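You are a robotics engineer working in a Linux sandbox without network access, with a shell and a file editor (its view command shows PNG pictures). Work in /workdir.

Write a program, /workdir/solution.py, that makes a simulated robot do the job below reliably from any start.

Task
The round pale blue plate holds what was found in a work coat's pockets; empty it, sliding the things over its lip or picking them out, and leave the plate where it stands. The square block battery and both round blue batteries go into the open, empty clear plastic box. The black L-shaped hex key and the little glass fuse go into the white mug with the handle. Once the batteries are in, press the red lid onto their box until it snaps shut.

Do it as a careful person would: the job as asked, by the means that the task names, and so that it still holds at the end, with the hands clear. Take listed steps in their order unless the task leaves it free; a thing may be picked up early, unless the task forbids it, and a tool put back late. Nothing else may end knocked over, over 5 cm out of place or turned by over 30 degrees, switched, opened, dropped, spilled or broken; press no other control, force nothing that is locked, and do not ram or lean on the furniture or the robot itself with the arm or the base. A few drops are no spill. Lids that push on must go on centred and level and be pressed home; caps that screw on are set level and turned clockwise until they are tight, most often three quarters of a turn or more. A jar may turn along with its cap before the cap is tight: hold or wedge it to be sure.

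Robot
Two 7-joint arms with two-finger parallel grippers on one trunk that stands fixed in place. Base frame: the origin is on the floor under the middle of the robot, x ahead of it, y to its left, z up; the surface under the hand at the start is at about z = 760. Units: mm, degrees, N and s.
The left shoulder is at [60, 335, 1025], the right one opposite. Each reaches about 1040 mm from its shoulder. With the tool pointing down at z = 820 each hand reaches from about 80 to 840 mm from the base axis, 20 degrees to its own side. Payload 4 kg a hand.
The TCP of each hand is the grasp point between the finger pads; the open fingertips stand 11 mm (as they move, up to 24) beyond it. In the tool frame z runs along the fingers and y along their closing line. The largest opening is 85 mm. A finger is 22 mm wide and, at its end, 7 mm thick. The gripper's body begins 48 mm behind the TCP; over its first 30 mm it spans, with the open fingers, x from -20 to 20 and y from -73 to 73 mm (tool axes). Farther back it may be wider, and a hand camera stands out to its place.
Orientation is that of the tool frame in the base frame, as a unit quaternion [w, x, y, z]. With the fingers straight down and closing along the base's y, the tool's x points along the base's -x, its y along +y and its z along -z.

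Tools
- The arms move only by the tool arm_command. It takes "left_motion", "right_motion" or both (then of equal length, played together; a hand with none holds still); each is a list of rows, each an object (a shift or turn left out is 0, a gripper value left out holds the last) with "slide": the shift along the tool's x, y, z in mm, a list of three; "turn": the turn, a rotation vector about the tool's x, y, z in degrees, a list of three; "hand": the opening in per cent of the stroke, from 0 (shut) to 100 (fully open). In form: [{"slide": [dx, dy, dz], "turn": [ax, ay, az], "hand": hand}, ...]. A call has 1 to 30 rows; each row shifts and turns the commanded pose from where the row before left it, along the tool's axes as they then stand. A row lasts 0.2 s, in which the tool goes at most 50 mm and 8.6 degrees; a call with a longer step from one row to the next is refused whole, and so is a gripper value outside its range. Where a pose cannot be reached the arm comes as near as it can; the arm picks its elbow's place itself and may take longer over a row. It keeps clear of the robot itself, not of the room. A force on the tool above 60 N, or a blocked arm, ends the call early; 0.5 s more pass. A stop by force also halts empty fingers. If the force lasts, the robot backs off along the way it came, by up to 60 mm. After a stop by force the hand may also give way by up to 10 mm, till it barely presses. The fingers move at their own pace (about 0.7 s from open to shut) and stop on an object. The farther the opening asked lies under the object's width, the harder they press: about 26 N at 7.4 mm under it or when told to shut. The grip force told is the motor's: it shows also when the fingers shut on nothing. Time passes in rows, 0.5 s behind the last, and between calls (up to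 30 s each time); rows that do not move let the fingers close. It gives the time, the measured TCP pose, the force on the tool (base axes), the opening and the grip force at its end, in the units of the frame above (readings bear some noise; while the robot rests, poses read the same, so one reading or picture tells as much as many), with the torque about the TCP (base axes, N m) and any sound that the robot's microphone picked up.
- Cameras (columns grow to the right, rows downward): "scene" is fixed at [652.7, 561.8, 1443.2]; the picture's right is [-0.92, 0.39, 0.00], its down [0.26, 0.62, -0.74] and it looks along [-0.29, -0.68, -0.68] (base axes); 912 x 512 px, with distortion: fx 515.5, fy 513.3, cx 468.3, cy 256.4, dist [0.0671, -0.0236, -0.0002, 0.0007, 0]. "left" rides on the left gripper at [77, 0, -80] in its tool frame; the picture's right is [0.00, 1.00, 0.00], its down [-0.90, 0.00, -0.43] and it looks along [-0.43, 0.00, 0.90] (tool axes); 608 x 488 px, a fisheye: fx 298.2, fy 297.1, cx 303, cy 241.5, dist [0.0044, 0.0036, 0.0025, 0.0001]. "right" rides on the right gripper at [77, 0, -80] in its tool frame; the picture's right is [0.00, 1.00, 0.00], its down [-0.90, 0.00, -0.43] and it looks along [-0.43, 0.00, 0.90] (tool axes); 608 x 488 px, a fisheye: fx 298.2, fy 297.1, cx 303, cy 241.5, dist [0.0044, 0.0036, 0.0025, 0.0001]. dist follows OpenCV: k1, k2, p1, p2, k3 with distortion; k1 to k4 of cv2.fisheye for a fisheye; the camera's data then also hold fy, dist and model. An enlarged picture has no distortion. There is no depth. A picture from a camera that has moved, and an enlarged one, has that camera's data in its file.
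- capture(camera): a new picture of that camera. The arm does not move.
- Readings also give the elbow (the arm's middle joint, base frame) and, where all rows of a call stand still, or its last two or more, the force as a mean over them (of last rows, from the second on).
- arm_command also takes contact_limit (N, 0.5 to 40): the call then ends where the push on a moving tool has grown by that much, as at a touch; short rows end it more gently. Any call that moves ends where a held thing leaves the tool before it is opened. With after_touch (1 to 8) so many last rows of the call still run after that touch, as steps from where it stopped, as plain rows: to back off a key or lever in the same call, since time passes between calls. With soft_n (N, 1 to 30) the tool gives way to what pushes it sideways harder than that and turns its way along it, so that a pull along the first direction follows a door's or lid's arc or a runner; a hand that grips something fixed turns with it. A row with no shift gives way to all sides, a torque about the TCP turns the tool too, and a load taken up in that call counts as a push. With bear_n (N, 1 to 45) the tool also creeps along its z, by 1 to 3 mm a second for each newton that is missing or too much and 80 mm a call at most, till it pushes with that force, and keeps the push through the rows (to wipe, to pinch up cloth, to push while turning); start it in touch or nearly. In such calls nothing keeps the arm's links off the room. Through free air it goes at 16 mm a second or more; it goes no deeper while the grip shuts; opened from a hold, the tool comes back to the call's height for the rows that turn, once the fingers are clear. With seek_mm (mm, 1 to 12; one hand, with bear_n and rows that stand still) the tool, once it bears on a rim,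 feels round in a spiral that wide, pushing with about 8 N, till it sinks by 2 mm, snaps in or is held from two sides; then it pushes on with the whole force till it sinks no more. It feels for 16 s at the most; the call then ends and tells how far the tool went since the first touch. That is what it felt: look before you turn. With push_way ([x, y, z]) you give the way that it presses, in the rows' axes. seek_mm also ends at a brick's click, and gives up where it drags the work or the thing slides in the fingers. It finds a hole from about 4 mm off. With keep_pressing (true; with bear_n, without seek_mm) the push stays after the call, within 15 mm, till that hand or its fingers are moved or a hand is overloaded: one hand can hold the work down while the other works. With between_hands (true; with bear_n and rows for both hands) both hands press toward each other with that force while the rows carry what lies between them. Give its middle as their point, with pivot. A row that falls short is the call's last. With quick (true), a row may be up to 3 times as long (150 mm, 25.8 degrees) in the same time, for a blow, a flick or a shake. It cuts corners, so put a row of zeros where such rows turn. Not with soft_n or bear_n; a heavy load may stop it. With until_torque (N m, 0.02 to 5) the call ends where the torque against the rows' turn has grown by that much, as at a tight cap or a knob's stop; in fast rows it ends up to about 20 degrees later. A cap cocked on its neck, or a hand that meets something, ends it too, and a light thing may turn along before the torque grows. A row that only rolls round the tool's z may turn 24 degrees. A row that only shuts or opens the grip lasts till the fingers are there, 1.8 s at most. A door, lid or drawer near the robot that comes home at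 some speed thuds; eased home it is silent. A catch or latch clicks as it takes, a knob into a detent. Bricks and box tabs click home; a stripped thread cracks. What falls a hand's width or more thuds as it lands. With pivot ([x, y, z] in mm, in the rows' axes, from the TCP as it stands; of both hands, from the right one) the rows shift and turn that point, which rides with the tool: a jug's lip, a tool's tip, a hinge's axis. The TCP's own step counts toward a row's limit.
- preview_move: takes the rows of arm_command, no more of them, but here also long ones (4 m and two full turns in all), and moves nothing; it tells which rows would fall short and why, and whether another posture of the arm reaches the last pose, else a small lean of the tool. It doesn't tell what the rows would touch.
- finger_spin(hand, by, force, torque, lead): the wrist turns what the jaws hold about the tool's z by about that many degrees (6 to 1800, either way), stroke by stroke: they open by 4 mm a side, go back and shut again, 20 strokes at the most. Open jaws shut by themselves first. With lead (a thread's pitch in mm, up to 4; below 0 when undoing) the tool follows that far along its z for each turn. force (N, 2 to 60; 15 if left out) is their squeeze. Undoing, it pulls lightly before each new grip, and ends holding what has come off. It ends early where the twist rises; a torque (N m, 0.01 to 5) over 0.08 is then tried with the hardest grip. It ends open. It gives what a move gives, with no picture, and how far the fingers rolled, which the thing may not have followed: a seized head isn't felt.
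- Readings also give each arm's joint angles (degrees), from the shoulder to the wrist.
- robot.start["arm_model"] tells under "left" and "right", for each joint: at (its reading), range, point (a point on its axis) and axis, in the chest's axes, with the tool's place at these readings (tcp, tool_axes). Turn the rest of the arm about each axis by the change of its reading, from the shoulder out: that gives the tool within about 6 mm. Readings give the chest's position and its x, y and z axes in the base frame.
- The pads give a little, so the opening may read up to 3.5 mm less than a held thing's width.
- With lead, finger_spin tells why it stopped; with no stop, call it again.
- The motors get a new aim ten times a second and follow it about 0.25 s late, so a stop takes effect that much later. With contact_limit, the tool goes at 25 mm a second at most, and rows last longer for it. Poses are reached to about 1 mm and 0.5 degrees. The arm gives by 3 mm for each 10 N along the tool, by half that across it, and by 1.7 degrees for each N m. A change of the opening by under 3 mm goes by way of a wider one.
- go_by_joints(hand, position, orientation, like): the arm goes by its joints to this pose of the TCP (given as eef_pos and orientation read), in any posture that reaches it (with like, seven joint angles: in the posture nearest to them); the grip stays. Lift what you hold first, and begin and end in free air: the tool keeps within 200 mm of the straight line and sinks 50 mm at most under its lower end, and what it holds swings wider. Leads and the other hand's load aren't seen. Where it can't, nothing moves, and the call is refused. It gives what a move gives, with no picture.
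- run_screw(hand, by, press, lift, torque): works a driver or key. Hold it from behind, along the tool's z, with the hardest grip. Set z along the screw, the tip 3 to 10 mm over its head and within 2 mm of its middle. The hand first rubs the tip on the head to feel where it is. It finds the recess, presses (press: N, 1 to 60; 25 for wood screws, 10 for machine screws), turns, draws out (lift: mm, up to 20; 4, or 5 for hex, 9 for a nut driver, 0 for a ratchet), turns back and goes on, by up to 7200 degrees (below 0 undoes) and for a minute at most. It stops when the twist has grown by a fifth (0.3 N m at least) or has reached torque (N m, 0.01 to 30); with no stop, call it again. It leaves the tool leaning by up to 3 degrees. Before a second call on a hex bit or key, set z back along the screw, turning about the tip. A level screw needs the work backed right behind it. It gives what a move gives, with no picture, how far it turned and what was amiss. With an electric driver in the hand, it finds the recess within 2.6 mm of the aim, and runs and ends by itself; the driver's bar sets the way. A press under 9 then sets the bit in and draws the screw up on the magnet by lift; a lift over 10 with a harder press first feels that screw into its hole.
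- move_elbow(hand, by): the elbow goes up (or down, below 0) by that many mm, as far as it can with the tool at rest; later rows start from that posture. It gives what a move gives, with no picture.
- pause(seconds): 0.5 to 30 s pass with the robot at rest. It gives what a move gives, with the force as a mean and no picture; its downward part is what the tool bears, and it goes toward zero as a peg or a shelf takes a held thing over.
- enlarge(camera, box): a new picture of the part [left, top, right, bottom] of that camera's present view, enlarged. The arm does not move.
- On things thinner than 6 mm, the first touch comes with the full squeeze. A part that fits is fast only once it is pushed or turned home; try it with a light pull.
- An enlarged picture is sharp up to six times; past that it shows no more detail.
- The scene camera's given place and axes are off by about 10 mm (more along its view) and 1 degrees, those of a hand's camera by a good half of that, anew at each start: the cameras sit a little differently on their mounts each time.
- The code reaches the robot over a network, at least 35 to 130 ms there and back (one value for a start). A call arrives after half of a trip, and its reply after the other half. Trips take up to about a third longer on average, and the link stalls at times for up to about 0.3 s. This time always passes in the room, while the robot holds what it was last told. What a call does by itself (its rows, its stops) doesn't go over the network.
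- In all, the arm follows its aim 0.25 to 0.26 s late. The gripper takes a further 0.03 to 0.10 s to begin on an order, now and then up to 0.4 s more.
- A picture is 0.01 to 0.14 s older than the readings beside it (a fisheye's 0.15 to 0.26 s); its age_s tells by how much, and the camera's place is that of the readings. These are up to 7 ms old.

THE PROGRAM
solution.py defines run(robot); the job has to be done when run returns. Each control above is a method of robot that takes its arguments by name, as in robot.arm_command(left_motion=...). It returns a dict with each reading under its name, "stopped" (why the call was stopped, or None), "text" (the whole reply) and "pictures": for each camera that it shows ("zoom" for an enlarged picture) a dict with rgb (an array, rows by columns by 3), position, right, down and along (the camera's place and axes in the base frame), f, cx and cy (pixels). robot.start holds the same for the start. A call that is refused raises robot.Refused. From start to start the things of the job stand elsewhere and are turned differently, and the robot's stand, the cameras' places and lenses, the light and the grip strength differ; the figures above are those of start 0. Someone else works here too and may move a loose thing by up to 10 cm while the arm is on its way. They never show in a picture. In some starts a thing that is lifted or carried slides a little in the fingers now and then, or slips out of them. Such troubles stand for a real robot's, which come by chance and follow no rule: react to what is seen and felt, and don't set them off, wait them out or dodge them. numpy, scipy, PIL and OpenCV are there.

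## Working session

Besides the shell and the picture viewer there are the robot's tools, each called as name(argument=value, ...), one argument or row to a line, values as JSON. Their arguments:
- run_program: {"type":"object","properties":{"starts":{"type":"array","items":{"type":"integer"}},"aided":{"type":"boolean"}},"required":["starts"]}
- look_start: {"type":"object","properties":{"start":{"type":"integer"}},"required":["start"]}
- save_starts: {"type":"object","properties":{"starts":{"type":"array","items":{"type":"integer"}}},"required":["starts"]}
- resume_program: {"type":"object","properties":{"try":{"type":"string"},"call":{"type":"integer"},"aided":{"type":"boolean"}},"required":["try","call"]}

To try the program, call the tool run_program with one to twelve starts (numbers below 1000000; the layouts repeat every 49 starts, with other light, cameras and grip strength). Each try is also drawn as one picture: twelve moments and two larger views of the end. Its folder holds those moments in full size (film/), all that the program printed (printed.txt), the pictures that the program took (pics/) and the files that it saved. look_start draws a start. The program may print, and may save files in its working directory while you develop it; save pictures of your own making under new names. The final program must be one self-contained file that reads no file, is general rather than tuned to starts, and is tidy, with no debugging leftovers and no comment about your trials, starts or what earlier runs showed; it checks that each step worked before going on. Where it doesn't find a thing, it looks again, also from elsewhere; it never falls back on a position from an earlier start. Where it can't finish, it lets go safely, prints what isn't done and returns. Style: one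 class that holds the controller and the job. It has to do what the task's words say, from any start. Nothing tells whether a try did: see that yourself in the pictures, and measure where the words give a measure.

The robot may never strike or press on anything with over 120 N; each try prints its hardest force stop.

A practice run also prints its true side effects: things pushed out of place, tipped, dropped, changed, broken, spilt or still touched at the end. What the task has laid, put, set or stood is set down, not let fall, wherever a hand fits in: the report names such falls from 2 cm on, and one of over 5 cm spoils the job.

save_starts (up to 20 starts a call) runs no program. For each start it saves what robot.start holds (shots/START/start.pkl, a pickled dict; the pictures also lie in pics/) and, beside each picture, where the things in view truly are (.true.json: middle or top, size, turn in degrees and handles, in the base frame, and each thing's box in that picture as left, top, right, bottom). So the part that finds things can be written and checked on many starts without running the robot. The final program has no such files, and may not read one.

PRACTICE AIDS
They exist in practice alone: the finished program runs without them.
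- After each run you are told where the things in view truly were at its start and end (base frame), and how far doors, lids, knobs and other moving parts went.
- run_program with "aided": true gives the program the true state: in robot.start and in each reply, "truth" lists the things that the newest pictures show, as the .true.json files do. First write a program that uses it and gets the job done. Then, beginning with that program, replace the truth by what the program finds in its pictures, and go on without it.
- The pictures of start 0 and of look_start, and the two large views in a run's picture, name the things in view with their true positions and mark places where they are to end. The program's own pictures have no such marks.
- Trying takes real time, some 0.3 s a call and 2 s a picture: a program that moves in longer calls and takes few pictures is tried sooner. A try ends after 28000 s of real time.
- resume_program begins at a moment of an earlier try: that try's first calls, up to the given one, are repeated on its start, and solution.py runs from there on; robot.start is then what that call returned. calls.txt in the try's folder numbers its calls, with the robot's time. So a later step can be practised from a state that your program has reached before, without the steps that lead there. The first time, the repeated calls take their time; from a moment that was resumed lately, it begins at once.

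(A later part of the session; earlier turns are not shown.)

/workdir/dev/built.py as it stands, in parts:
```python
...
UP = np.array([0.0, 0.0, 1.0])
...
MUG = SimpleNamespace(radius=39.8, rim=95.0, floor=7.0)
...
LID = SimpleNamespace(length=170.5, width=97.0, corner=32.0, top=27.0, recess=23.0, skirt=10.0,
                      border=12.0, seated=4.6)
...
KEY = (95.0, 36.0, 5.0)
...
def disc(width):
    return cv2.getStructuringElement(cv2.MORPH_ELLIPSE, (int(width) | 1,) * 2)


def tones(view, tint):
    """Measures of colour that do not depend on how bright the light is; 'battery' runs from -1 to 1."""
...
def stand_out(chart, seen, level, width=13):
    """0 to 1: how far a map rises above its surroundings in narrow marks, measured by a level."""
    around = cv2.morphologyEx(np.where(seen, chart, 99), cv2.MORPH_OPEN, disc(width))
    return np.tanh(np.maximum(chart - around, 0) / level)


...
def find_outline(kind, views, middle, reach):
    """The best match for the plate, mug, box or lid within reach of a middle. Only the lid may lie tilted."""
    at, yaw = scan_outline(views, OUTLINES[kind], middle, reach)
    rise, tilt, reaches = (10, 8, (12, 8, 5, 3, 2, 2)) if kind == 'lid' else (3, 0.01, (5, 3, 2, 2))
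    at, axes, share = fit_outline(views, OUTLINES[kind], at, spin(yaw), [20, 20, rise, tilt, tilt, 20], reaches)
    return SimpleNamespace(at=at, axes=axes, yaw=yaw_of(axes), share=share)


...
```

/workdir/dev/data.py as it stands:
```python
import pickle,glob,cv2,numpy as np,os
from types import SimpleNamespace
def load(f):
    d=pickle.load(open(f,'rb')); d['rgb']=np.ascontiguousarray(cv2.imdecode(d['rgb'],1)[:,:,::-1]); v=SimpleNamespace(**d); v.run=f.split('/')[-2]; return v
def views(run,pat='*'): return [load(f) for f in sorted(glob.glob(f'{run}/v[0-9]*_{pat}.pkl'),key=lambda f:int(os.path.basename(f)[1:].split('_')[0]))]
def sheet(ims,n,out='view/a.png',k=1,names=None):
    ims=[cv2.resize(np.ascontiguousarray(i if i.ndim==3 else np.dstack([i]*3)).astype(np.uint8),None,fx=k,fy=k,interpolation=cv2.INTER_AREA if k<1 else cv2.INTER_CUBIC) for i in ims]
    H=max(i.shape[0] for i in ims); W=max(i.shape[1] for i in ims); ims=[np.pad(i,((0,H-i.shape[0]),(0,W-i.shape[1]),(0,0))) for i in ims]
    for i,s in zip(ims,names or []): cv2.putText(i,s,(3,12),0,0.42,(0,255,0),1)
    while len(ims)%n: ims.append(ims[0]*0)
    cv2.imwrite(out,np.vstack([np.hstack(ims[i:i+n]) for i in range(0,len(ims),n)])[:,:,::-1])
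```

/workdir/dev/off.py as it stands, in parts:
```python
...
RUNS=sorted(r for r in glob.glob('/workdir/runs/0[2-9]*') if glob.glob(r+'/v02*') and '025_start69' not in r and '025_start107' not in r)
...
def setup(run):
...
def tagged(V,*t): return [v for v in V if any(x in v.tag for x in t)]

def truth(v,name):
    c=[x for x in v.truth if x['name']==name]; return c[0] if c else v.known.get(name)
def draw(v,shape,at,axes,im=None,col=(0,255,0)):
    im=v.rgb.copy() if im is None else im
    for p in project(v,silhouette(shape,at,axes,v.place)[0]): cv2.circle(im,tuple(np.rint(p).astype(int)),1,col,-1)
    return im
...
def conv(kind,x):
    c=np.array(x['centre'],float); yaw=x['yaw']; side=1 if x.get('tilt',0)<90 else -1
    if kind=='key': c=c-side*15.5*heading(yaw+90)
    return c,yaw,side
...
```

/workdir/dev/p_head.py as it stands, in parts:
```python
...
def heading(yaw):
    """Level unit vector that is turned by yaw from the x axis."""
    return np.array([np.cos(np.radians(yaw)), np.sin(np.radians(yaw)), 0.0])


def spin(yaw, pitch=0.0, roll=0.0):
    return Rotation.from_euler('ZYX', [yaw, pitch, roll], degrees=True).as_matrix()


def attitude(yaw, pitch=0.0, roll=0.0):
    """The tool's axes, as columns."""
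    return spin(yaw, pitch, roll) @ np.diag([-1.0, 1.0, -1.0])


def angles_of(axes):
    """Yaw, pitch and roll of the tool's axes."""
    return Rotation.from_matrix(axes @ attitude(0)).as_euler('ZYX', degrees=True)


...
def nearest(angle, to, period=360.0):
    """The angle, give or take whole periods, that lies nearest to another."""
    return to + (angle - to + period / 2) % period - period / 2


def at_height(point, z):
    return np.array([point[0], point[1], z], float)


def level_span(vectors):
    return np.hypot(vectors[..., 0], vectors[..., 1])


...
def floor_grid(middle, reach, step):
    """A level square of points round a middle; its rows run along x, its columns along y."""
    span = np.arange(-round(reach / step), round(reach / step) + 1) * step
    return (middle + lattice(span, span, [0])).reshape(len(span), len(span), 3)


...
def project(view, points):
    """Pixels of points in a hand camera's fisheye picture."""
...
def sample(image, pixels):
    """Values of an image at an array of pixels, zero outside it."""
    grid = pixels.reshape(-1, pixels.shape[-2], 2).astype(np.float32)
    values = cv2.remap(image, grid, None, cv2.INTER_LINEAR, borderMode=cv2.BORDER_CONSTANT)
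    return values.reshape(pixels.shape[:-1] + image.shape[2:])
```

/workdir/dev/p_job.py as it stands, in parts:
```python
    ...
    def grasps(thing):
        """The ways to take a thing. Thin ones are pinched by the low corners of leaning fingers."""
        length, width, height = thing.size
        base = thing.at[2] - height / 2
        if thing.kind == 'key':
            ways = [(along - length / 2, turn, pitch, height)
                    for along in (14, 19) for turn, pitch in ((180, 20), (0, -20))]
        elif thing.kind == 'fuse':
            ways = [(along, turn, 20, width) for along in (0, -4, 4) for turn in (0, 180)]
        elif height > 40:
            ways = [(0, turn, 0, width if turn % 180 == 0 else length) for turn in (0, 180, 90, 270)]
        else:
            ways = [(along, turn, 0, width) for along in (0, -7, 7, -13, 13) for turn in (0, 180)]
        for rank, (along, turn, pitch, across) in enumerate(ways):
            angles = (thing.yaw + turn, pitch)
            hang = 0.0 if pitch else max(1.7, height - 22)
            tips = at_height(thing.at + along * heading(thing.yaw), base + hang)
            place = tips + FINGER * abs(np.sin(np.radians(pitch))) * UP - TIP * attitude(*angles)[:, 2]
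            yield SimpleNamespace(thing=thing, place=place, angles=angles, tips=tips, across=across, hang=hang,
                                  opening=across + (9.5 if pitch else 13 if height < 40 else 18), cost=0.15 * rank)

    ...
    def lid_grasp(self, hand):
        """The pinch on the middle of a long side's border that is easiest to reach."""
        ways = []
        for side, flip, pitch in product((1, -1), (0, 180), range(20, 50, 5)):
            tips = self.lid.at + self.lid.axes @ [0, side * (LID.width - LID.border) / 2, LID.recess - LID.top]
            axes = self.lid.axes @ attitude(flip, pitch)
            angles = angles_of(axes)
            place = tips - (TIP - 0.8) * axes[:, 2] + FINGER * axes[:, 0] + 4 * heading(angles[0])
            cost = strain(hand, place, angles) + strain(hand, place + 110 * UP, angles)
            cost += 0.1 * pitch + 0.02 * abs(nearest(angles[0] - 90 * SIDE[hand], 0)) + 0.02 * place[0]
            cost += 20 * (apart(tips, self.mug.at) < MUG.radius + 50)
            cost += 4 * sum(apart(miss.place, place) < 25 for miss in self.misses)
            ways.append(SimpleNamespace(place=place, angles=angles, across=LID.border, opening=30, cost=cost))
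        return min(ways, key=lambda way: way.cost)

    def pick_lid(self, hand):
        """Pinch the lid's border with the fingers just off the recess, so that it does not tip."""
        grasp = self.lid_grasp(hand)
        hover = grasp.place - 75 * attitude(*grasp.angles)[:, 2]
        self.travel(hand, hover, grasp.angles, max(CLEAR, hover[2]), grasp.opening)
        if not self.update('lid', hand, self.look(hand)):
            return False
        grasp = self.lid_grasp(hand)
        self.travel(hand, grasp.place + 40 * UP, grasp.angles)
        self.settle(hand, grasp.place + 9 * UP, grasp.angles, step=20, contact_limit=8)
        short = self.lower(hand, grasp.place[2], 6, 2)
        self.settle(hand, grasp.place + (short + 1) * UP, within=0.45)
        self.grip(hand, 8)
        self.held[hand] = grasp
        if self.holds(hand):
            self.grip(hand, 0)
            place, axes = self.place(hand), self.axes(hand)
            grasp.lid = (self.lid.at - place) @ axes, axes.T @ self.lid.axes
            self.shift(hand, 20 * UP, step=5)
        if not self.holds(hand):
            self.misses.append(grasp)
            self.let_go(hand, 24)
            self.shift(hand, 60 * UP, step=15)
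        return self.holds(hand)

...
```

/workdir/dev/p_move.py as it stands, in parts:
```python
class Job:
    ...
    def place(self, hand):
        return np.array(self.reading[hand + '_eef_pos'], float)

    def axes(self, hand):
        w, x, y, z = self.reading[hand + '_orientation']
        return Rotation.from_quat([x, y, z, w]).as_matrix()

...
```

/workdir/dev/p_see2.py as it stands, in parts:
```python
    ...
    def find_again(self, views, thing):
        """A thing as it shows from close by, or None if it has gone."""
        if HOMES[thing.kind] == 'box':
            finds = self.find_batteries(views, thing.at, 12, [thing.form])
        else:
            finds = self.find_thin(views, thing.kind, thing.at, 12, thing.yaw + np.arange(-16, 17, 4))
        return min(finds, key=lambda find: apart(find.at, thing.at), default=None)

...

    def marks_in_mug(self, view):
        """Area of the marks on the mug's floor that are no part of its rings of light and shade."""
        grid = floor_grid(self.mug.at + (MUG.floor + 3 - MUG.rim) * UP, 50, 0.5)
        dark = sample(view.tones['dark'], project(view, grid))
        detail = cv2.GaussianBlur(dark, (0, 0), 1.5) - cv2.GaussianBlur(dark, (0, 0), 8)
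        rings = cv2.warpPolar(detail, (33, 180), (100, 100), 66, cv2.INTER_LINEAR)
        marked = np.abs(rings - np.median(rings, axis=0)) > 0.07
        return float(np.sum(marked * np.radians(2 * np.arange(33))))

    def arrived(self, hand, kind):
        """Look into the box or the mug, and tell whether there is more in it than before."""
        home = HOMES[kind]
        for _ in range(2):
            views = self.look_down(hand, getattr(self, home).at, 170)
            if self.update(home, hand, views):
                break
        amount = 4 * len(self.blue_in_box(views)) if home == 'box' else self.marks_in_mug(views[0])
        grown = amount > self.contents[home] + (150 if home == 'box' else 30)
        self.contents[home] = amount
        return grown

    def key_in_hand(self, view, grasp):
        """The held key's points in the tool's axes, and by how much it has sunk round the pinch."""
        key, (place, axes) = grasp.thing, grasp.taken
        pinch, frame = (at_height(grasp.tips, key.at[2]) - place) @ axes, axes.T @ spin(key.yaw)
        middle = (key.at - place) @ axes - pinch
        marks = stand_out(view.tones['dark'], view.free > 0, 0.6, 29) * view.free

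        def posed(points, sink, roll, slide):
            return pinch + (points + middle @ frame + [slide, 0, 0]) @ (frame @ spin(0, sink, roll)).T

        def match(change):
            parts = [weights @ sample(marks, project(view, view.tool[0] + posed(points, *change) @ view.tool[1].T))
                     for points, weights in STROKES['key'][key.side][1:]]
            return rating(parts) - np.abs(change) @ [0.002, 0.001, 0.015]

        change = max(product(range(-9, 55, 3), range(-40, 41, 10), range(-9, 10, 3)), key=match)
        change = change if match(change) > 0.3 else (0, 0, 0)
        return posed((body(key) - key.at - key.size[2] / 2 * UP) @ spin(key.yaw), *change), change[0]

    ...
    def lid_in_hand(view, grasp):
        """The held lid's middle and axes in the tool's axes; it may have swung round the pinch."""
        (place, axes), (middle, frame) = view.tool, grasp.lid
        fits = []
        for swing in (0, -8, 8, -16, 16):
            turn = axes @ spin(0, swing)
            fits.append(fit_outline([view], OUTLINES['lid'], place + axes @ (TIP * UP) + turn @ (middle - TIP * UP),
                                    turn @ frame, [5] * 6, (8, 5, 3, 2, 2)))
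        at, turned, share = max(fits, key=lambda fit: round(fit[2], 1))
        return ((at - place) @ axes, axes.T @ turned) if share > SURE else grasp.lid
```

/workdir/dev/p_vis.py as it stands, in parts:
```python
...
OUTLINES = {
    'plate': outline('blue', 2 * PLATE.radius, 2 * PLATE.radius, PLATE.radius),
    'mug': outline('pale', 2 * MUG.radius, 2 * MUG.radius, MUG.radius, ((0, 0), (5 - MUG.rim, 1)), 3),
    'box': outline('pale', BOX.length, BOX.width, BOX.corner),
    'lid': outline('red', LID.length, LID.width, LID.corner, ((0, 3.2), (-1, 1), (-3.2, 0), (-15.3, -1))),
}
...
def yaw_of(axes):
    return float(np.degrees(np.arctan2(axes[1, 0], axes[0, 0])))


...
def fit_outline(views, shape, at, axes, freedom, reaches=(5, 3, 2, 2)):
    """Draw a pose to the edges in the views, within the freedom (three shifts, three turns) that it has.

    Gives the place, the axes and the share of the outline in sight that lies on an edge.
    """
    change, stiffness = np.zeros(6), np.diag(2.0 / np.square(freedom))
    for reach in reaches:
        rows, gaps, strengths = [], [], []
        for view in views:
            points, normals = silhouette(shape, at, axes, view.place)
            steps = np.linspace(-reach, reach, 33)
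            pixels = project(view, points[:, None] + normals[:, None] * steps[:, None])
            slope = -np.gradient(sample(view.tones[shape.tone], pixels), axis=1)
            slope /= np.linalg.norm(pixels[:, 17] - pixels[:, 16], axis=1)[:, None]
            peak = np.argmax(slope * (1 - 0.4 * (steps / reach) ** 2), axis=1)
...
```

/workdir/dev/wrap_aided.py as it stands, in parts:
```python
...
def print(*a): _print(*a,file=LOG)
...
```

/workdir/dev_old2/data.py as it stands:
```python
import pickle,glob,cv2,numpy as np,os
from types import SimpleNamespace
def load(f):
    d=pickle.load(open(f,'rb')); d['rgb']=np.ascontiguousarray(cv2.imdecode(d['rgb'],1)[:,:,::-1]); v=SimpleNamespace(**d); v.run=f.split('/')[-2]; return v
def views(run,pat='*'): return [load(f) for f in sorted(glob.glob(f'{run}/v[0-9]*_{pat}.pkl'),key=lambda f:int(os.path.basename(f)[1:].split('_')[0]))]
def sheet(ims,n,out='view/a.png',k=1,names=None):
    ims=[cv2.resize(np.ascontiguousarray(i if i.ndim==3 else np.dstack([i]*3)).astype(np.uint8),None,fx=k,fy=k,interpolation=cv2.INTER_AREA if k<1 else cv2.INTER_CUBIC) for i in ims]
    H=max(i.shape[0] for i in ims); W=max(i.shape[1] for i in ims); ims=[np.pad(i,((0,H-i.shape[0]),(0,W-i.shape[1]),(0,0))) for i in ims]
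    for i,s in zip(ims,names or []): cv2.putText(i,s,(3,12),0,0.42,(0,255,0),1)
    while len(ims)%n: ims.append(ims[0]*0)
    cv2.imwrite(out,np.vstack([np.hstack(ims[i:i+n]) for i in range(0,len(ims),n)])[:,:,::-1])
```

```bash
            angles = (easy_yaw(hand, self.box.yaw), 0)
            self.travel(hand, at_height(self.lid.at, seat + 75) + 30 * heading(angles[0]), angles, opening=0)
            if not self.update('lid', hand, self.look(hand)):
                continue
            if self.lid.at[2] < self.box.at[2] - 5:
                return False
            self.move(hand, at_height(self.lid.at, seat + 25), step=20)
            if self.lower(hand, seat + 18, 22, 2.5, 2) + 18 > 2:
                self.call('arm_command', **{hand + '_motion': [{}] * 3}, bear_n=12, seek_mm=7)
            if self.place(hand)[2] < seat + 2:
                self.call('arm_command', **{hand + '_motion': [{}] * 8}, bear_n=30)
            home = abs(self.place(hand)[2] - seat + 1.5) < 3
            self.shift(hand, 40 * UP, step=15)
            if home and self.snapped:
                break
        return home

    def close_box(self):
        """Lay the lid on the box and press it home, taking it up again if it slips or lies askew."""
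        hand = self.take_turn(self.box)
        for _ in range(7):
            if not self.pick_lid(hand):
                continue
            if any(self.holds(hand) and self.lay_lid(hand, self.held[hand]) for _ in range(4)):
                self.lid = SimpleNamespace(at=self.box.at + 10 * UP, yaw=self.box.yaw, axes=self.box.axes)
                if self.press_lid(hand):
                    return self.snapped
            elif self.holds(hand):
                self.put_back(hand)
            else:
                self.lid.at = self.losses[-1] + (LID.top + 5) * UP
                self.update('lid', hand, self.look_twice(hand, self.lid.at, 220))
        return False

    # ------------------------------------------------------------------- job

    def take_turn(self, site):
        """The hand on the side of the box or the mug; the other one makes way."""
        hand, other = ('left', 'right') if site.at[1] > self.plate[1] else ('right', 'left')
        self.park(other)
        return hand

    def work(self, to_do):
        """Do the steps in their order, striking each off the list once it is seen to be done."""
        if not self.find_plate():
            print('The plate could not be found.')
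            return
        self.survey_bench()
        for kind, count, put in (('cell', 2, self.put_in_box), ('block', 1, self.put_in_box),
                                 ('fuse', 1, self.put_fuse_in_mug), ('key', 1, self.put_key_in_mug)):
            if self.stow(kind, count, put):
                del to_do[kind]
        if 'cell' not in to_do and 'block' not in to_do and self.close_box():
            del to_do['lid']

    def run(self):
        to_do = {kind: f'{name} into the {HOMES[kind]}' for kind, name in NAMES.items()}
        to_do['lid'] = 'the lid onto the box until it snaps shut'
        try:
            self.work(to_do)
        except self.robot.Refused as refusal:
            print('A call was refused:', refusal)
        for hand in SIDE:
            self.put_back(hand)
            self.park(hand)
        print('Not done: ' + '; '.join(to_do.values()) if to_do else 'Done.')


def run(robot):
    Job(robot).run()
EOF
python - <<'EOF'
s=open('/workdir/dev/p_move.py').read()
s=s.replace('''        self.travel(hand, np.array([400.0, 380.0 * SIDE[hand], 1050.0]), (SIDE[hand] * 90, 0), CLEAR + 50)
''','''        place = np.array([400.0, 380.0 * SIDE[hand], 1050.0])
        if np.linalg.norm(place - self.place(hand)) > 20:
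            self.travel(hand, place, (SIDE[hand] * 90, 0), CLEAR + 50)
''')
open('/workdir/dev/p_move.py','w').write(s)
EOF
cat > t5.py <<'EOF'
from off import *
from collections import defaultdict
S=defaultdict(list); T=defaultdict(list)
for r in RUNS[int(sys.argv[1])::int(sys.argv[2])]:
    J,V=setup(r); prior={}
    for i,v in enumerate(V):
        if 'locate' in v.tag and 'locate' not in V[i-1].tag:
            G=[x for x in V[i:i+2] if 'locate' in x.tag]; t0=time.time()
            if v.hand=='left': F=J.find_batteries(G,J.plate,100)
            else: F=J.find_thin(G,'fuse' if len(G)>1 else 'key',J.plate,100)
            T['locate'+v.hand].append(time.time()-t0)
            want=sorted(k for k in('block','cell') for x in v.truth if x['name']==TN[k] and apart(x['centre'],J.plate)<100)
            if not F or v.hand=='left' and sorted(t.kind for t in F)!=want: print(r[-8:],v.tag,want,[(t.size[2],(t.at-J.plate)[:2],round(t.score)) for t in F])
            for t in F:
                S[t.kind,'locate'].append(np.r_[err(t,v),t.score]); t.obs=J.obstacles(G,t,F if v.hand=='left' else []); g=J.best_grasp(v.hand,t,t.obs); S[t.kind,'cost'].append([len(t.obs[0]),g.cost])
        if 'pick_' in v.tag and 'lid' not in v.tag and F:
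            t=min(F,key=lambda t:apart(t.at,v.tool[0])); t2=J.find_again([v],t)
            if t2 is None: print(r[-8:],v.tag,'lost')
            else: S[t.kind,'again'].append(np.r_[err(t2,v),t2.score]); last=t2
        if 'aim_at_box' in v.tag or 'lay_lid' in v.tag:
            J.box=find_outline('box',[v],J.box.at,30); n=sum(x['name'] in(TN['cell'],TN['block']) and apart(x['centre'],J.box.at)<80 and x['centre'][2]<810 for x in v.truth)
            S['blue',n].append([4*len(J.blue_in_box([v]))])
        if 'aim_at_mug' in v.tag or 'run_r' in v.tag:
            J.mug=find_outline('mug',[v],J.mug.at,30); S['mug',v.tag[:2]].append([J.marks_in_mug(v)])
            if 'aim' in v.tag and last.kind=='key':
                g=next(J.grasps(last)); g.taken=g.place,attitude(*g.angles); t0=time.time(); k,sunk=J.key_in_hand(v,g); T['inhand'].append(time.time()-t0)
                k=k@v.tool[1].T+v.tool[0]; X=truth(v,'hex key'); print(r[-8:],'key sunk',sunk,'z',k[:,2].min().round(),k[:,2].max().round(),'true',X['tilt'],X['foot_top_z'])
np.set_printoptions(precision=2)
for k in sorted(S,key=str): A=np.array(S[k]); print(k,len(A),'mean',A.mean(0),'min',A.min(0),'max',A.max(0))
print({k:np.mean(x).round(2) for k,x in T.items()})
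EOF
time python t5.py 0 1
```

```text
3_start3 key sunk 6 z 896.0 906.0 true 0 [902.0, 907.0]
_start12 key sunk 15 z 885.0 913.0 true 31 [890.0, 925.0]
_start16 key sunk 0 z 904.0 910.0 true 0 [907.0, 912.0]
4_start4 key sunk 0 z 898.0 904.0 true 0 [900.0, 906.0]
4_start8 key sunk -6 z 905.0 915.0 true 1 [904.0, 910.0]
start120 key sunk 0 z 889.0 906.0 true 0 [902.0, 907.0]
start133 key sunk 6 z 897.0 906.0 true 0 [902.0, 908.0]
_start57 key sunk 24 z 862.0 917.0 true 36 [854.0, 913.0]
_start59 key sunk 0 z 901.0 907.0 true 0 [903.0, 908.0]
_start76 key sunk 6 z 896.0 908.0 true 1 [902.0, 908.0]
_start82 key sunk 6 z 883.0 910.0 true 10 [889.0, 911.0]
start107 key sunk 3 z 902.0 907.0 true 1 [902.0, 909.0]
_start69 key sunk 0 z 901.0 907.0 true 1 [903.0, 909.0]
('block', 'again') 13 mean [ -0.39  -0.24  -0.32 845.41] min [ -9.32  -1.27  -1.64 765.64] max [  1.39   0.25   1.18 892.12]
('block', 'cost') 39 mean [181.41   0.13] min [126.     0.02] max [266.    0.9]
('block', 'locate') 39 mean [ -0.13   0.01   3.28 701.58] min [ -1.84  -1.15  -0.14 643.3 ] max [  8.32   4.79  15.72 857.58]
('blue', 0) 13 mean [0.] min [0] max [0]
('blue', 1) 13 mean [453.85] min [376] max [528]
('blue', 2) 13 mean [913.54] min [808] max [984]
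('blue', 3) 13 mean [1640.31] min [1564] max [1752]
('cell', 'again') 26 mean [ -3.09  -0.1   -0.43 500.81] min [ -3.98  -0.79  -1.11 438.03] max [ -2.31   0.51   0.16 533.6 ]
('cell', 'cost') 39 mean [171.33   3.61] min [133.    0.1] max [209.     9.05]
('cell', 'locate') 39 mean [ -0.9    0.44  -1.51 552.75] min [ -2.21  -0.55  -2.81 496.51] max [ -0.01   1.83  -0.66 583.46]
('fuse', 'again') 13 mean [ 0.13 -0.21  0.31  0.8 ] min [-1.16 -1.27 -0.04  0.74] max [1.58 0.66 1.65 0.84]
('fuse', 'cost') 13 mean [293.92   0.23] min [253.     0.23] max [324.     0.24]
('fuse', 'locate') 13 mean [ 0.02 -0.23  0.47  0.73] min [-1.21 -1.01 -0.94  0.7 ] max [0.99 0.66 1.61 0.8 ]
('key', 'again') 13 mean [-2.24  1.1   0.01  0.69] min [-3.64 -0.48 -0.52  0.66] max [-0.97  2.66  0.7   0.72]
('key', 'cost') 13 mean [84.08  0.28] min [11.    0.28] max [102.     0.28]
('key', 'locate') 13 mean [-1.2   0.5   0.17  0.69] min [-2.13 -0.51 -0.18  0.64] max [0.01 1.51 0.86 0.73]
('mug', '30') 13 mean [332.2] min [279.39] max [386.87]
('mug', '33') 13 mean [1281.8] min [908.93] max [1741.49]
('mug', '34') 13 mean [1207.72] min [624.23] max [1372.88]
{'locateleft': np.float64(0.23), 'locateright': np.float64(1.57), 'inhand': np.float64(0.15)}
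real	1m23.131s
user	1m22.187s
sys	0m0.712s
```

```bash
cd /workdir/dev; cat > t6.py <<'EOF'
from off import *
ims=[]
for r in RUNS[1:13:3]:
    J,V=setup(r)
    for v in tagged(V,'aim_at_mug','run_r'):
        J.mug=find_outline('mug',[v],J.mug.at,30)
        grid=floor_grid(J.mug.at+(MUG.floor+3-MUG.rim)*UP,50,0.5); px=project(v,grid)
        dark=sample(v.tones['dark'],px); detail=cv2.GaussianBlur(dark,(0,0),1.5)-cv2.GaussianBlur(dark,(0,0),8)
        im=np.clip(sample(v.rgb,px)*1.6,0,255).astype(np.uint8); cv2.circle(im,(100,100),66,(0,255,0),1)
        ims+=[im,np.clip(128+detail*600,0,255)]
sheet(ims,6,'../view/a.png',1.2)
EOF
python t6.py
```

```text
(no output)
```

View /workdir/view/a.png

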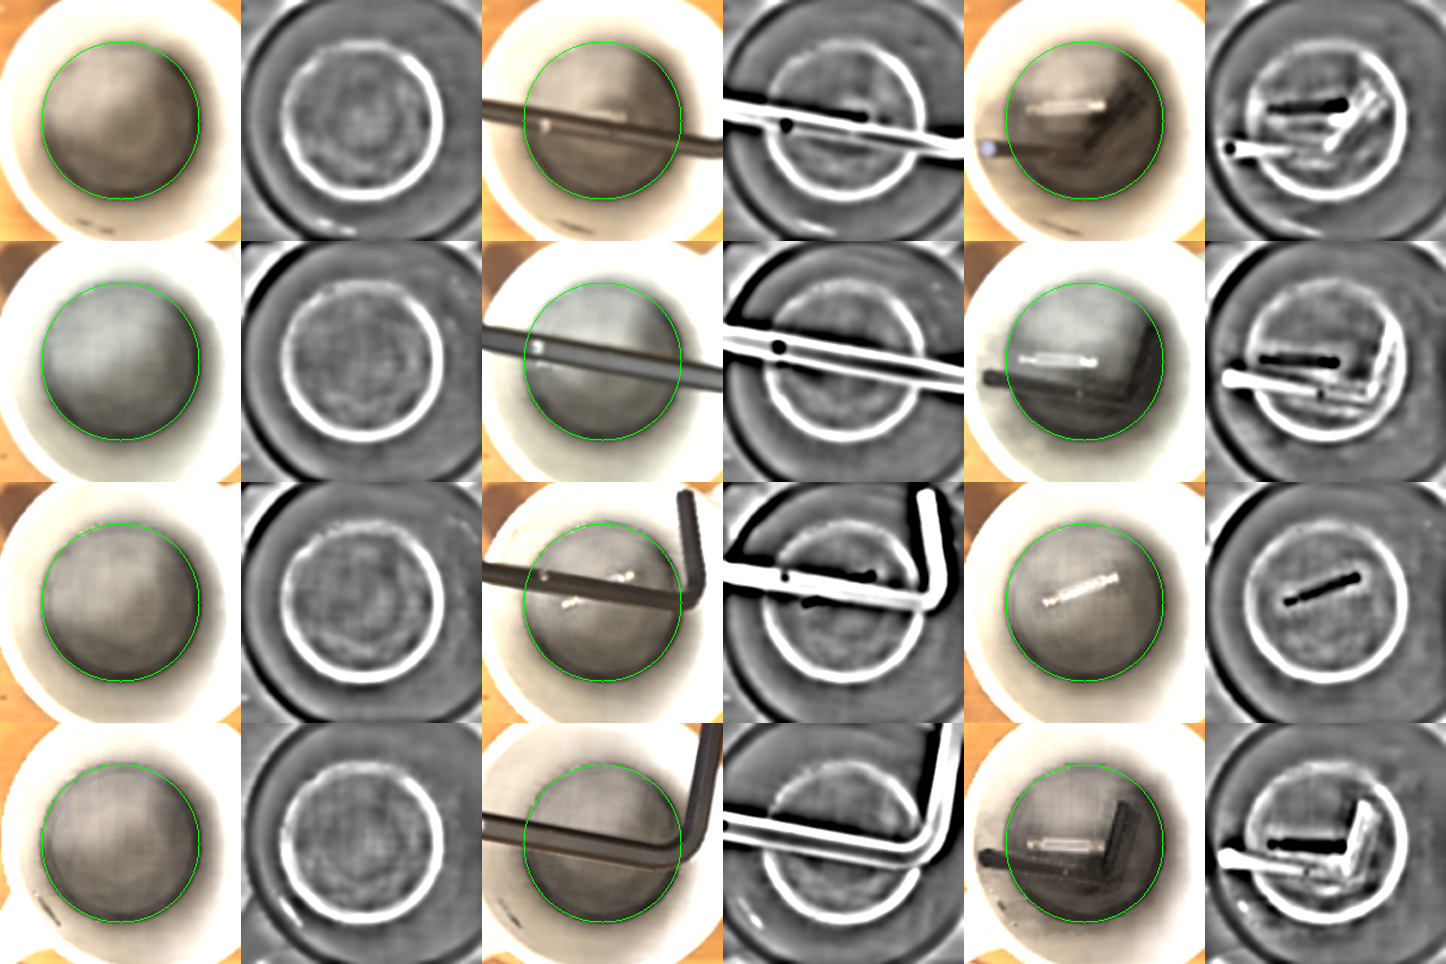

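```bash
cd /workdir/dev; cat > t6.py <<'EOF'
from off import *
ims=[]
for r in RUNS:
    J,V=setup(r); o=[]
    for v in tagged(V,'aim_at_mug')[:1]+tagged(V,'run_r'):
        J.mug=find_outline('mug',[v],J.mug.at,30)
        grid=floor_grid(J.mug.at+(MUG.floor+3-MUG.rim)*UP,50,1); px=project(v,grid)
        dark=sample(v.tones['dark'],px); ins=level_span(grid-J.mug.at)<34
        a=cv2.morphologyEx(dark,cv2.MORPH_TOPHAT,disc(9)); b=cv2.morphologyEx(dark,cv2.MORPH_BLACKHAT,disc(9))
        o+=[[int(((a>t)&ins).sum()) for t in(.1,.15,.25)],[int(((b>t)&ins).sum()) for t in(.06,.1,.15)]]
        ims+=[np.clip(sample(v.rgb,px)*1.6,0,255),np.dstack([np.clip(a*800,0,255),np.clip(b*800,0,255),ins*60])]
    print(r[-8:],*o)
sheet(ims,12,'../view/a.png',1.3)
EOF
python t6.py
```

```text
3_start3 [865, 667, 340] [62, 2, 0] [1257, 896, 489] [1047, 757, 541]
_start12 [738, 544, 280] [45, 0, 0] [1065, 682, 315] [773, 460, 214]
_start16 [811, 605, 334] [33, 4, 0] [1155, 818, 472] [876, 606, 356]
4_start4 [921, 743, 412] [84, 1, 0] [1376, 1006, 498] [859, 572, 348]
4_start8 [712, 565, 319] [0, 0, 0] [1035, 670, 293] [690, 502, 305]
start120 [776, 591, 330] [36, 1, 0] [1153, 861, 425] [721, 459, 318]
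start133 [808, 572, 312] [25, 0, 0] [1052, 752, 396] [788, 498, 238]
_start57 [812, 618, 378] [51, 1, 0] [832, 603, 338] [324, 171, 141]
_start59 [758, 573, 303] [19, 0, 0] [943, 709, 382] [690, 465, 224]
_start76 [814, 624, 325] [12, 0, 0] [1189, 784, 451] [970, 690, 432]
_start82 [842, 625, 350] [34, 0, 0] [1317, 935, 521] [1036, 781, 530]
start107 [808, 589, 343] [11, 0, 0] [1136, 838, 441] [689, 487, 339]
_start69 [800, 570, 328] [38, 0, 0] [1287, 932, 486] [762, 518, 322]
```

View /workdir/view/a.png

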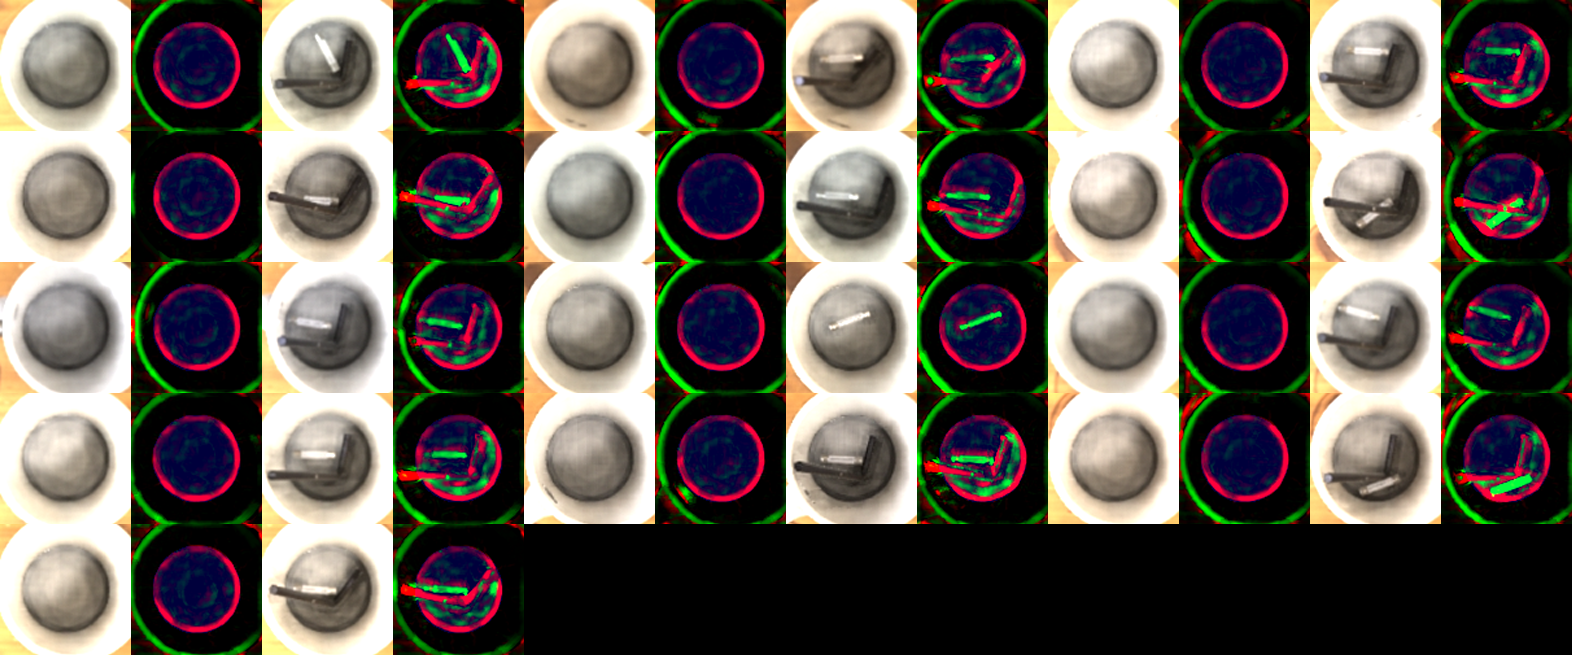

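```bash
cd /workdir/dev; python - <<'EOF'
s=open('p_see2.py').read()
a=s.index("    def marks_in_mug"); b=s.index("    def arrived")
s=s[:a]+'''    def marks_in_mug(self, view):
        """Area of the narrow light marks on the mug's floor, of which an empty mug has none."""
        grid = floor_grid(self.mug.at + (MUG.floor + 3 - MUG.rim) * UP, 50, 1.0)
        light = cv2.morphologyEx(-sample(view.tones['dark'], project(view, grid)), cv2.MORPH_TOPHAT, disc(9))
        return np.sum((light > 0.1) & (level_span(grid - self.mug.at) < MUG.radius - 6))

'''+s[b:]
s=s.replace("(150 if home == 'box' else 30)","{'fuse': 40, 'key': 100}.get(kind, 150)")
s=s.replace("[0.002, 0.001, 0.015]","[0.004, 0.004, 0.005]").replace("range(-9, 10, 3)), key=match)","range(-4, 5, 2)), key=match)").replace("match(change) > 0.3 ","match(change) > 0.2 ")
s=s.replace("marks = stand_out(view.tones['dark'], view.free > 0, 0.6, 29) * view.free","marks = cv2.GaussianBlur(stand_out(view.tones['dark'], view.free > 0, 0.6, 29) * view.free, (0, 0), 2)")
open('p_see2.py','w').write(s)
s=open('p_job.py').read()
s=s.replace("for along in (14, 19) for turn","for along in (16, 21) for turn")
open('p_job.py','w').write(s)
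EOF
cat > t7.py <<'EOF'
from off import *
for r in RUNS:
    J,V=setup(r)
    v=tagged(V,'pick_r')[-1]; c,yaw,side=conv('key',truth(v,'hex key')); key=SimpleNamespace(kind='key',size=KEY,at=at_height(c,766.8),yaw=yaw,side=side)
    seen=J.find_again([v],key); key.at=key.at-2*heading(yaw); g=next(J.grasps(key)); g.taken=g.place,attitude(*g.angles); g.thing=seen; seen.at=key.at+((seen.at-key.at)@heading(yaw)+0)*heading(yaw)+0*heading(yaw)
    v=tagged(V,'aim_at_mug')[-1]; k,sunk=J.key_in_hand(v,g); k=k@v.tool[1].T+v.tool[0]; X=truth(v,'hex key')
    o=[r[-8:],'key sunk',sunk,'z',k[:,2].min().round(),k[:,2].max().round(),'true',X['tilt'],X['foot_top_z']]
    v=tagged(V,'lay_lid')[-1]; X=truth(v,'lid'); 
    yaw=nearest(X['yaw'],angles_of(v.tool[1])[0],180); at=np.array(X['centre'])+8.5*UP+[1,-2,2]
    g.lid=(at-v.tool[0])@v.tool[1],v.tool[1].T@spin(yaw+1); m,f=J.lid_in_hand(v,g); A=v.tool[1]@f
    print(*o,'| lid',v.tool[0]+v.tool[1]@m-8.5*A[:,2]-X['centre'],Rotation.from_matrix(spin(yaw).T@A).as_rotvec(degrees=True),X['tilt'],X['foot_top_z'],'in tool',m)
EOF
python t7.py
```

```text
3_start3 key sunk -3 z 904.0 909.0 true 0 [902.0, 907.0] | lid [-0.3  0.4  0.5] [-0.2  0.  -0.3] 0 [874.0, 891.0] in tool [ -7.2 -42.7  21.7]
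_start12 key sunk 9 z 894.0 910.0 true 31 [890.0, 925.0] | lid [ 0.5 -1.5 -0.1] [-0.4 -0.8  0.2] 0 [872.0, 889.0] in tool [ -4.7 -42.9  24.8]
_start16 key sunk 0 z 909.0 910.0 true 0 [907.0, 912.0] | lid [ 0.2 -0.6 -0.9] [-1.2 -0.7  0.7] 0 [871.0, 888.0] in tool [ -5.3 -41.8  23.4]
4_start4 key sunk 3 z 899.0 904.0 true 0 [900.0, 906.0] | lid [ 0.1 -0.5 -0.5] [-0.1 -0.1 -0.5] 0 [871.0, 888.0] in tool [ -5.4 -42.8  22.6]
4_start8 key sunk 0 z 907.0 907.0 true 1 [904.0, 910.0] | lid [-0.3  0.1 -0.4] [-0.6 -2.2  0.1] 3 [864.0, 891.0] in tool [ -5.3 -42.7  21.9]
start120 key sunk 0 z 905.0 905.0 true 0 [902.0, 907.0] | lid [ 0.7  0.4 -1.3] [-0.4 -0.5  0.4] 0 [869.0, 886.0] in tool [ -7.8 -43.4  23.6]
start133 key sunk 3 z 901.0 906.0 true 0 [902.0, 908.0] | lid [-0.2 -0.8 -1.3] [ 0.  -0.3 -0.3] 0 [870.0, 887.0] in tool [ -5.3 -42.9  23.8]
_start57 key sunk 24 z 868.0 918.0 true 36 [854.0, 913.0] | lid [ 0.5  1.  -0.1] [ 0.3  0.3 -0.4] 0 [871.0, 889.0] in tool [ -7.5 -42.7  22.5]
_start59 key sunk 0 z 906.0 906.0 true 0 [903.0, 908.0] | lid [-2.2  0.1 -3.9] [ 2.9 -2.7  1.9] 0 [871.0, 890.0] in tool [ -4.8 -42.9  27.5]
_start76 key sunk -3 z 905.0 910.0 true 1 [902.0, 908.0] | lid [ 0.4 -0.6 -0.8] [-0.2 -0.3 -0.1] 0 [871.0, 887.0] in tool [ -5.9 -42.8  22.7]
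_start82 key sunk 0 z 892.0 909.0 true 10 [889.0, 911.0] | lid [ 0.4 -0.4 -0.4] [-0.5 -0.2 -0.1] 0 [871.0, 888.0] in tool [ -5.9 -43.   23.7]
start107 key sunk 0 z 906.0 906.0 true 1 [902.0, 909.0] | lid [ 0.4 -0.3 -1.2] [ 0.2 -0.8 -0.2] 0 [867.0, 884.0] in tool [ -5.8 -43.5  22.9]
_start69 key sunk 6 z 898.0 908.0 true 1 [903.0, 909.0] | lid [ 0.2 -0.7 -1.1] [ 1.6 -1.2  0.7] 3 [861.0, 883.0] in tool [ -8.2 -43.3  26.5]
```

```bash
cd /workdir/dev; python - <<'EOF'
s=open('p_vis.py').read()
s=s.replace('''    """Draw a pose to the edges in the views, within the freedom (three shifts, three turns) that it has.
''','''    """Draw a pose to the edges in the views, within its freedom to shift along and turn about its axes.
''')
s=s.replace('''    change, stiffness = np.zeros(6), np.diag(2.0 / np.square(freedom))
''','''    own = np.kron(np.eye(2), axes)
    change, stiffness = np.zeros(6), own @ np.diag(2.0 / np.square(freedom)) @ own.T
''')
open('p_vis.py','w').write(s)
s=open('p_see2.py').read()
s=s.replace("turn @ frame, [5] * 6, (8, 5, 3, 2, 2)))","turn @ frame, [3, 0.5, 1, 0.3, 3, 0.3], (8, 5, 3, 2, 2)))")
open('p_see2.py','w').write(s)
s=open('p_job.py').read()
s=s.replace('''            ways.append(SimpleNamespace(place=place, angles=angles, across=LID.border, opening=30, cost=cost))
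''','''            ways.append(SimpleNamespace(place=place, angles=angles, across=LID.border, opening=30, cost=cost,
                                        lid=((self.lid.at - place - UP) @ axes, axes.T @ self.lid.axes)))
''')
s=s.replace('''            place, axes = self.place(hand), self.axes(hand)
            grasp.lid = (self.lid.at - place) @ axes, axes.T @ self.lid.axes
''','')
open('p_job.py','w').write(s)
EOF
cat > t7.py <<'EOF'
from off import *
ims=[]
for r in RUNS:
    J,V=setup(r); g=J.lid_grasp('left')
    v=tagged(V,'lay_lid')[-1]; X=truth(v,'lid'); 
    m,f=J.lid_in_hand(v,g); A=v.tool[1]@f; yaw=nearest(X['yaw'],yaw_of(A),180)
    print(r[-8:],v.tool[0]+v.tool[1]@m-8.5*A[:,2]-X['centre'],Rotation.from_matrix(spin(yaw).T@A).as_rotvec(degrees=True),X['tilt'],X['foot_top_z'],'in tool',m,g.lid[0])
    if r[-2:] in('59','69'): ims.append(draw(v,OUTLINES['lid'],v.tool[0]+v.tool[1]@m,A))
sheet(ims,2,'../view/a.png',1.2)
EOF
python t7.py
```

```text
3_start3 [-0.4  0.4  0.7] [-0.2  0.2  0. ] 0 [874.0, 891.0] in tool [ -7.1 -42.6  21.4] [ -6.2 -42.5  21.7]
_start12 [ 0.3 -0.5  0.4] [ 0.4  0.2 -0.2] 0 [872.0, 889.0] in tool [ -5.3 -42.5  23.8] [ -6.  -42.5  23. ]
_start16 [-0.2 -0.1 -0.4] [-0.1 -0.2 -0. ] 0 [871.0, 888.0] in tool [ -5.7 -42.4  22.7] [ -6.2 -42.5  21.7]
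4_start4 [-0.2 -0.5 -0. ] [ 0.   0.5 -0. ] 0 [871.0, 888.0] in tool [ -5.2 -42.5  22.2] [ -6.2 -42.5  21.7]
4_start8 [-0.3  0.5 -0.3] [ 0.1  1.5 -0.1] 3 [864.0, 891.0] in tool [ -5.7 -42.8  21.6] [ -6.2 -42.5  21.7]
start120 [-0.3  1.2  0.4] [0.1 0.1 0. ] 0 [869.0, 886.0] in tool [ -8.1 -42.5  21.7] [ -6.2 -42.5  21.7]
start133 [-0.6 -0.5 -0.4] [-0.2  0.6  0.1] 0 [870.0, 887.0] in tool [ -5.1 -42.5  22.9] [ -6.2 -42.5  21.7]
_start57 [0.2 0.9 0.5] [-0.1  0.4  0.1] 0 [871.0, 889.0] in tool [ -7.1 -42.3  22. ] [ -6.2 -42.5  21.7]
_start59 [0.8 0.  1. ] [-0.   0.1  0.6] 0 [871.0, 890.0] in tool [ -6.2 -42.7  21.7] [ -6.2 -42.5  21.7]
_start76 [ 0.3 -0.5 -0.4] [ 0.1  0.4 -0.1] 0 [871.0, 887.0] in tool [ -5.9 -42.6  22.3] [ -6.2 -42.5  21.7]
_start82 [-0.1  0.1  0.8] [-0.   0.3  0. ] 0 [871.0, 888.0] in tool [ -5.9 -42.6  22.5] [ -6.2 -42.5  21.7]
start107 [-0.4  0.2 -0.3] [0.  0.7 0. ] 0 [867.0, 884.0] in tool [ -6.  -42.6  21.9] [ -6.2 -42.5  21.7]
_start69 [-0.9  1.5  1.6] [-0.2 -1.8 -1.2] 3 [861.0, 883.0] in tool [ -9.7 -42.   23. ] [ -6.2 -42.5  21.7]
```

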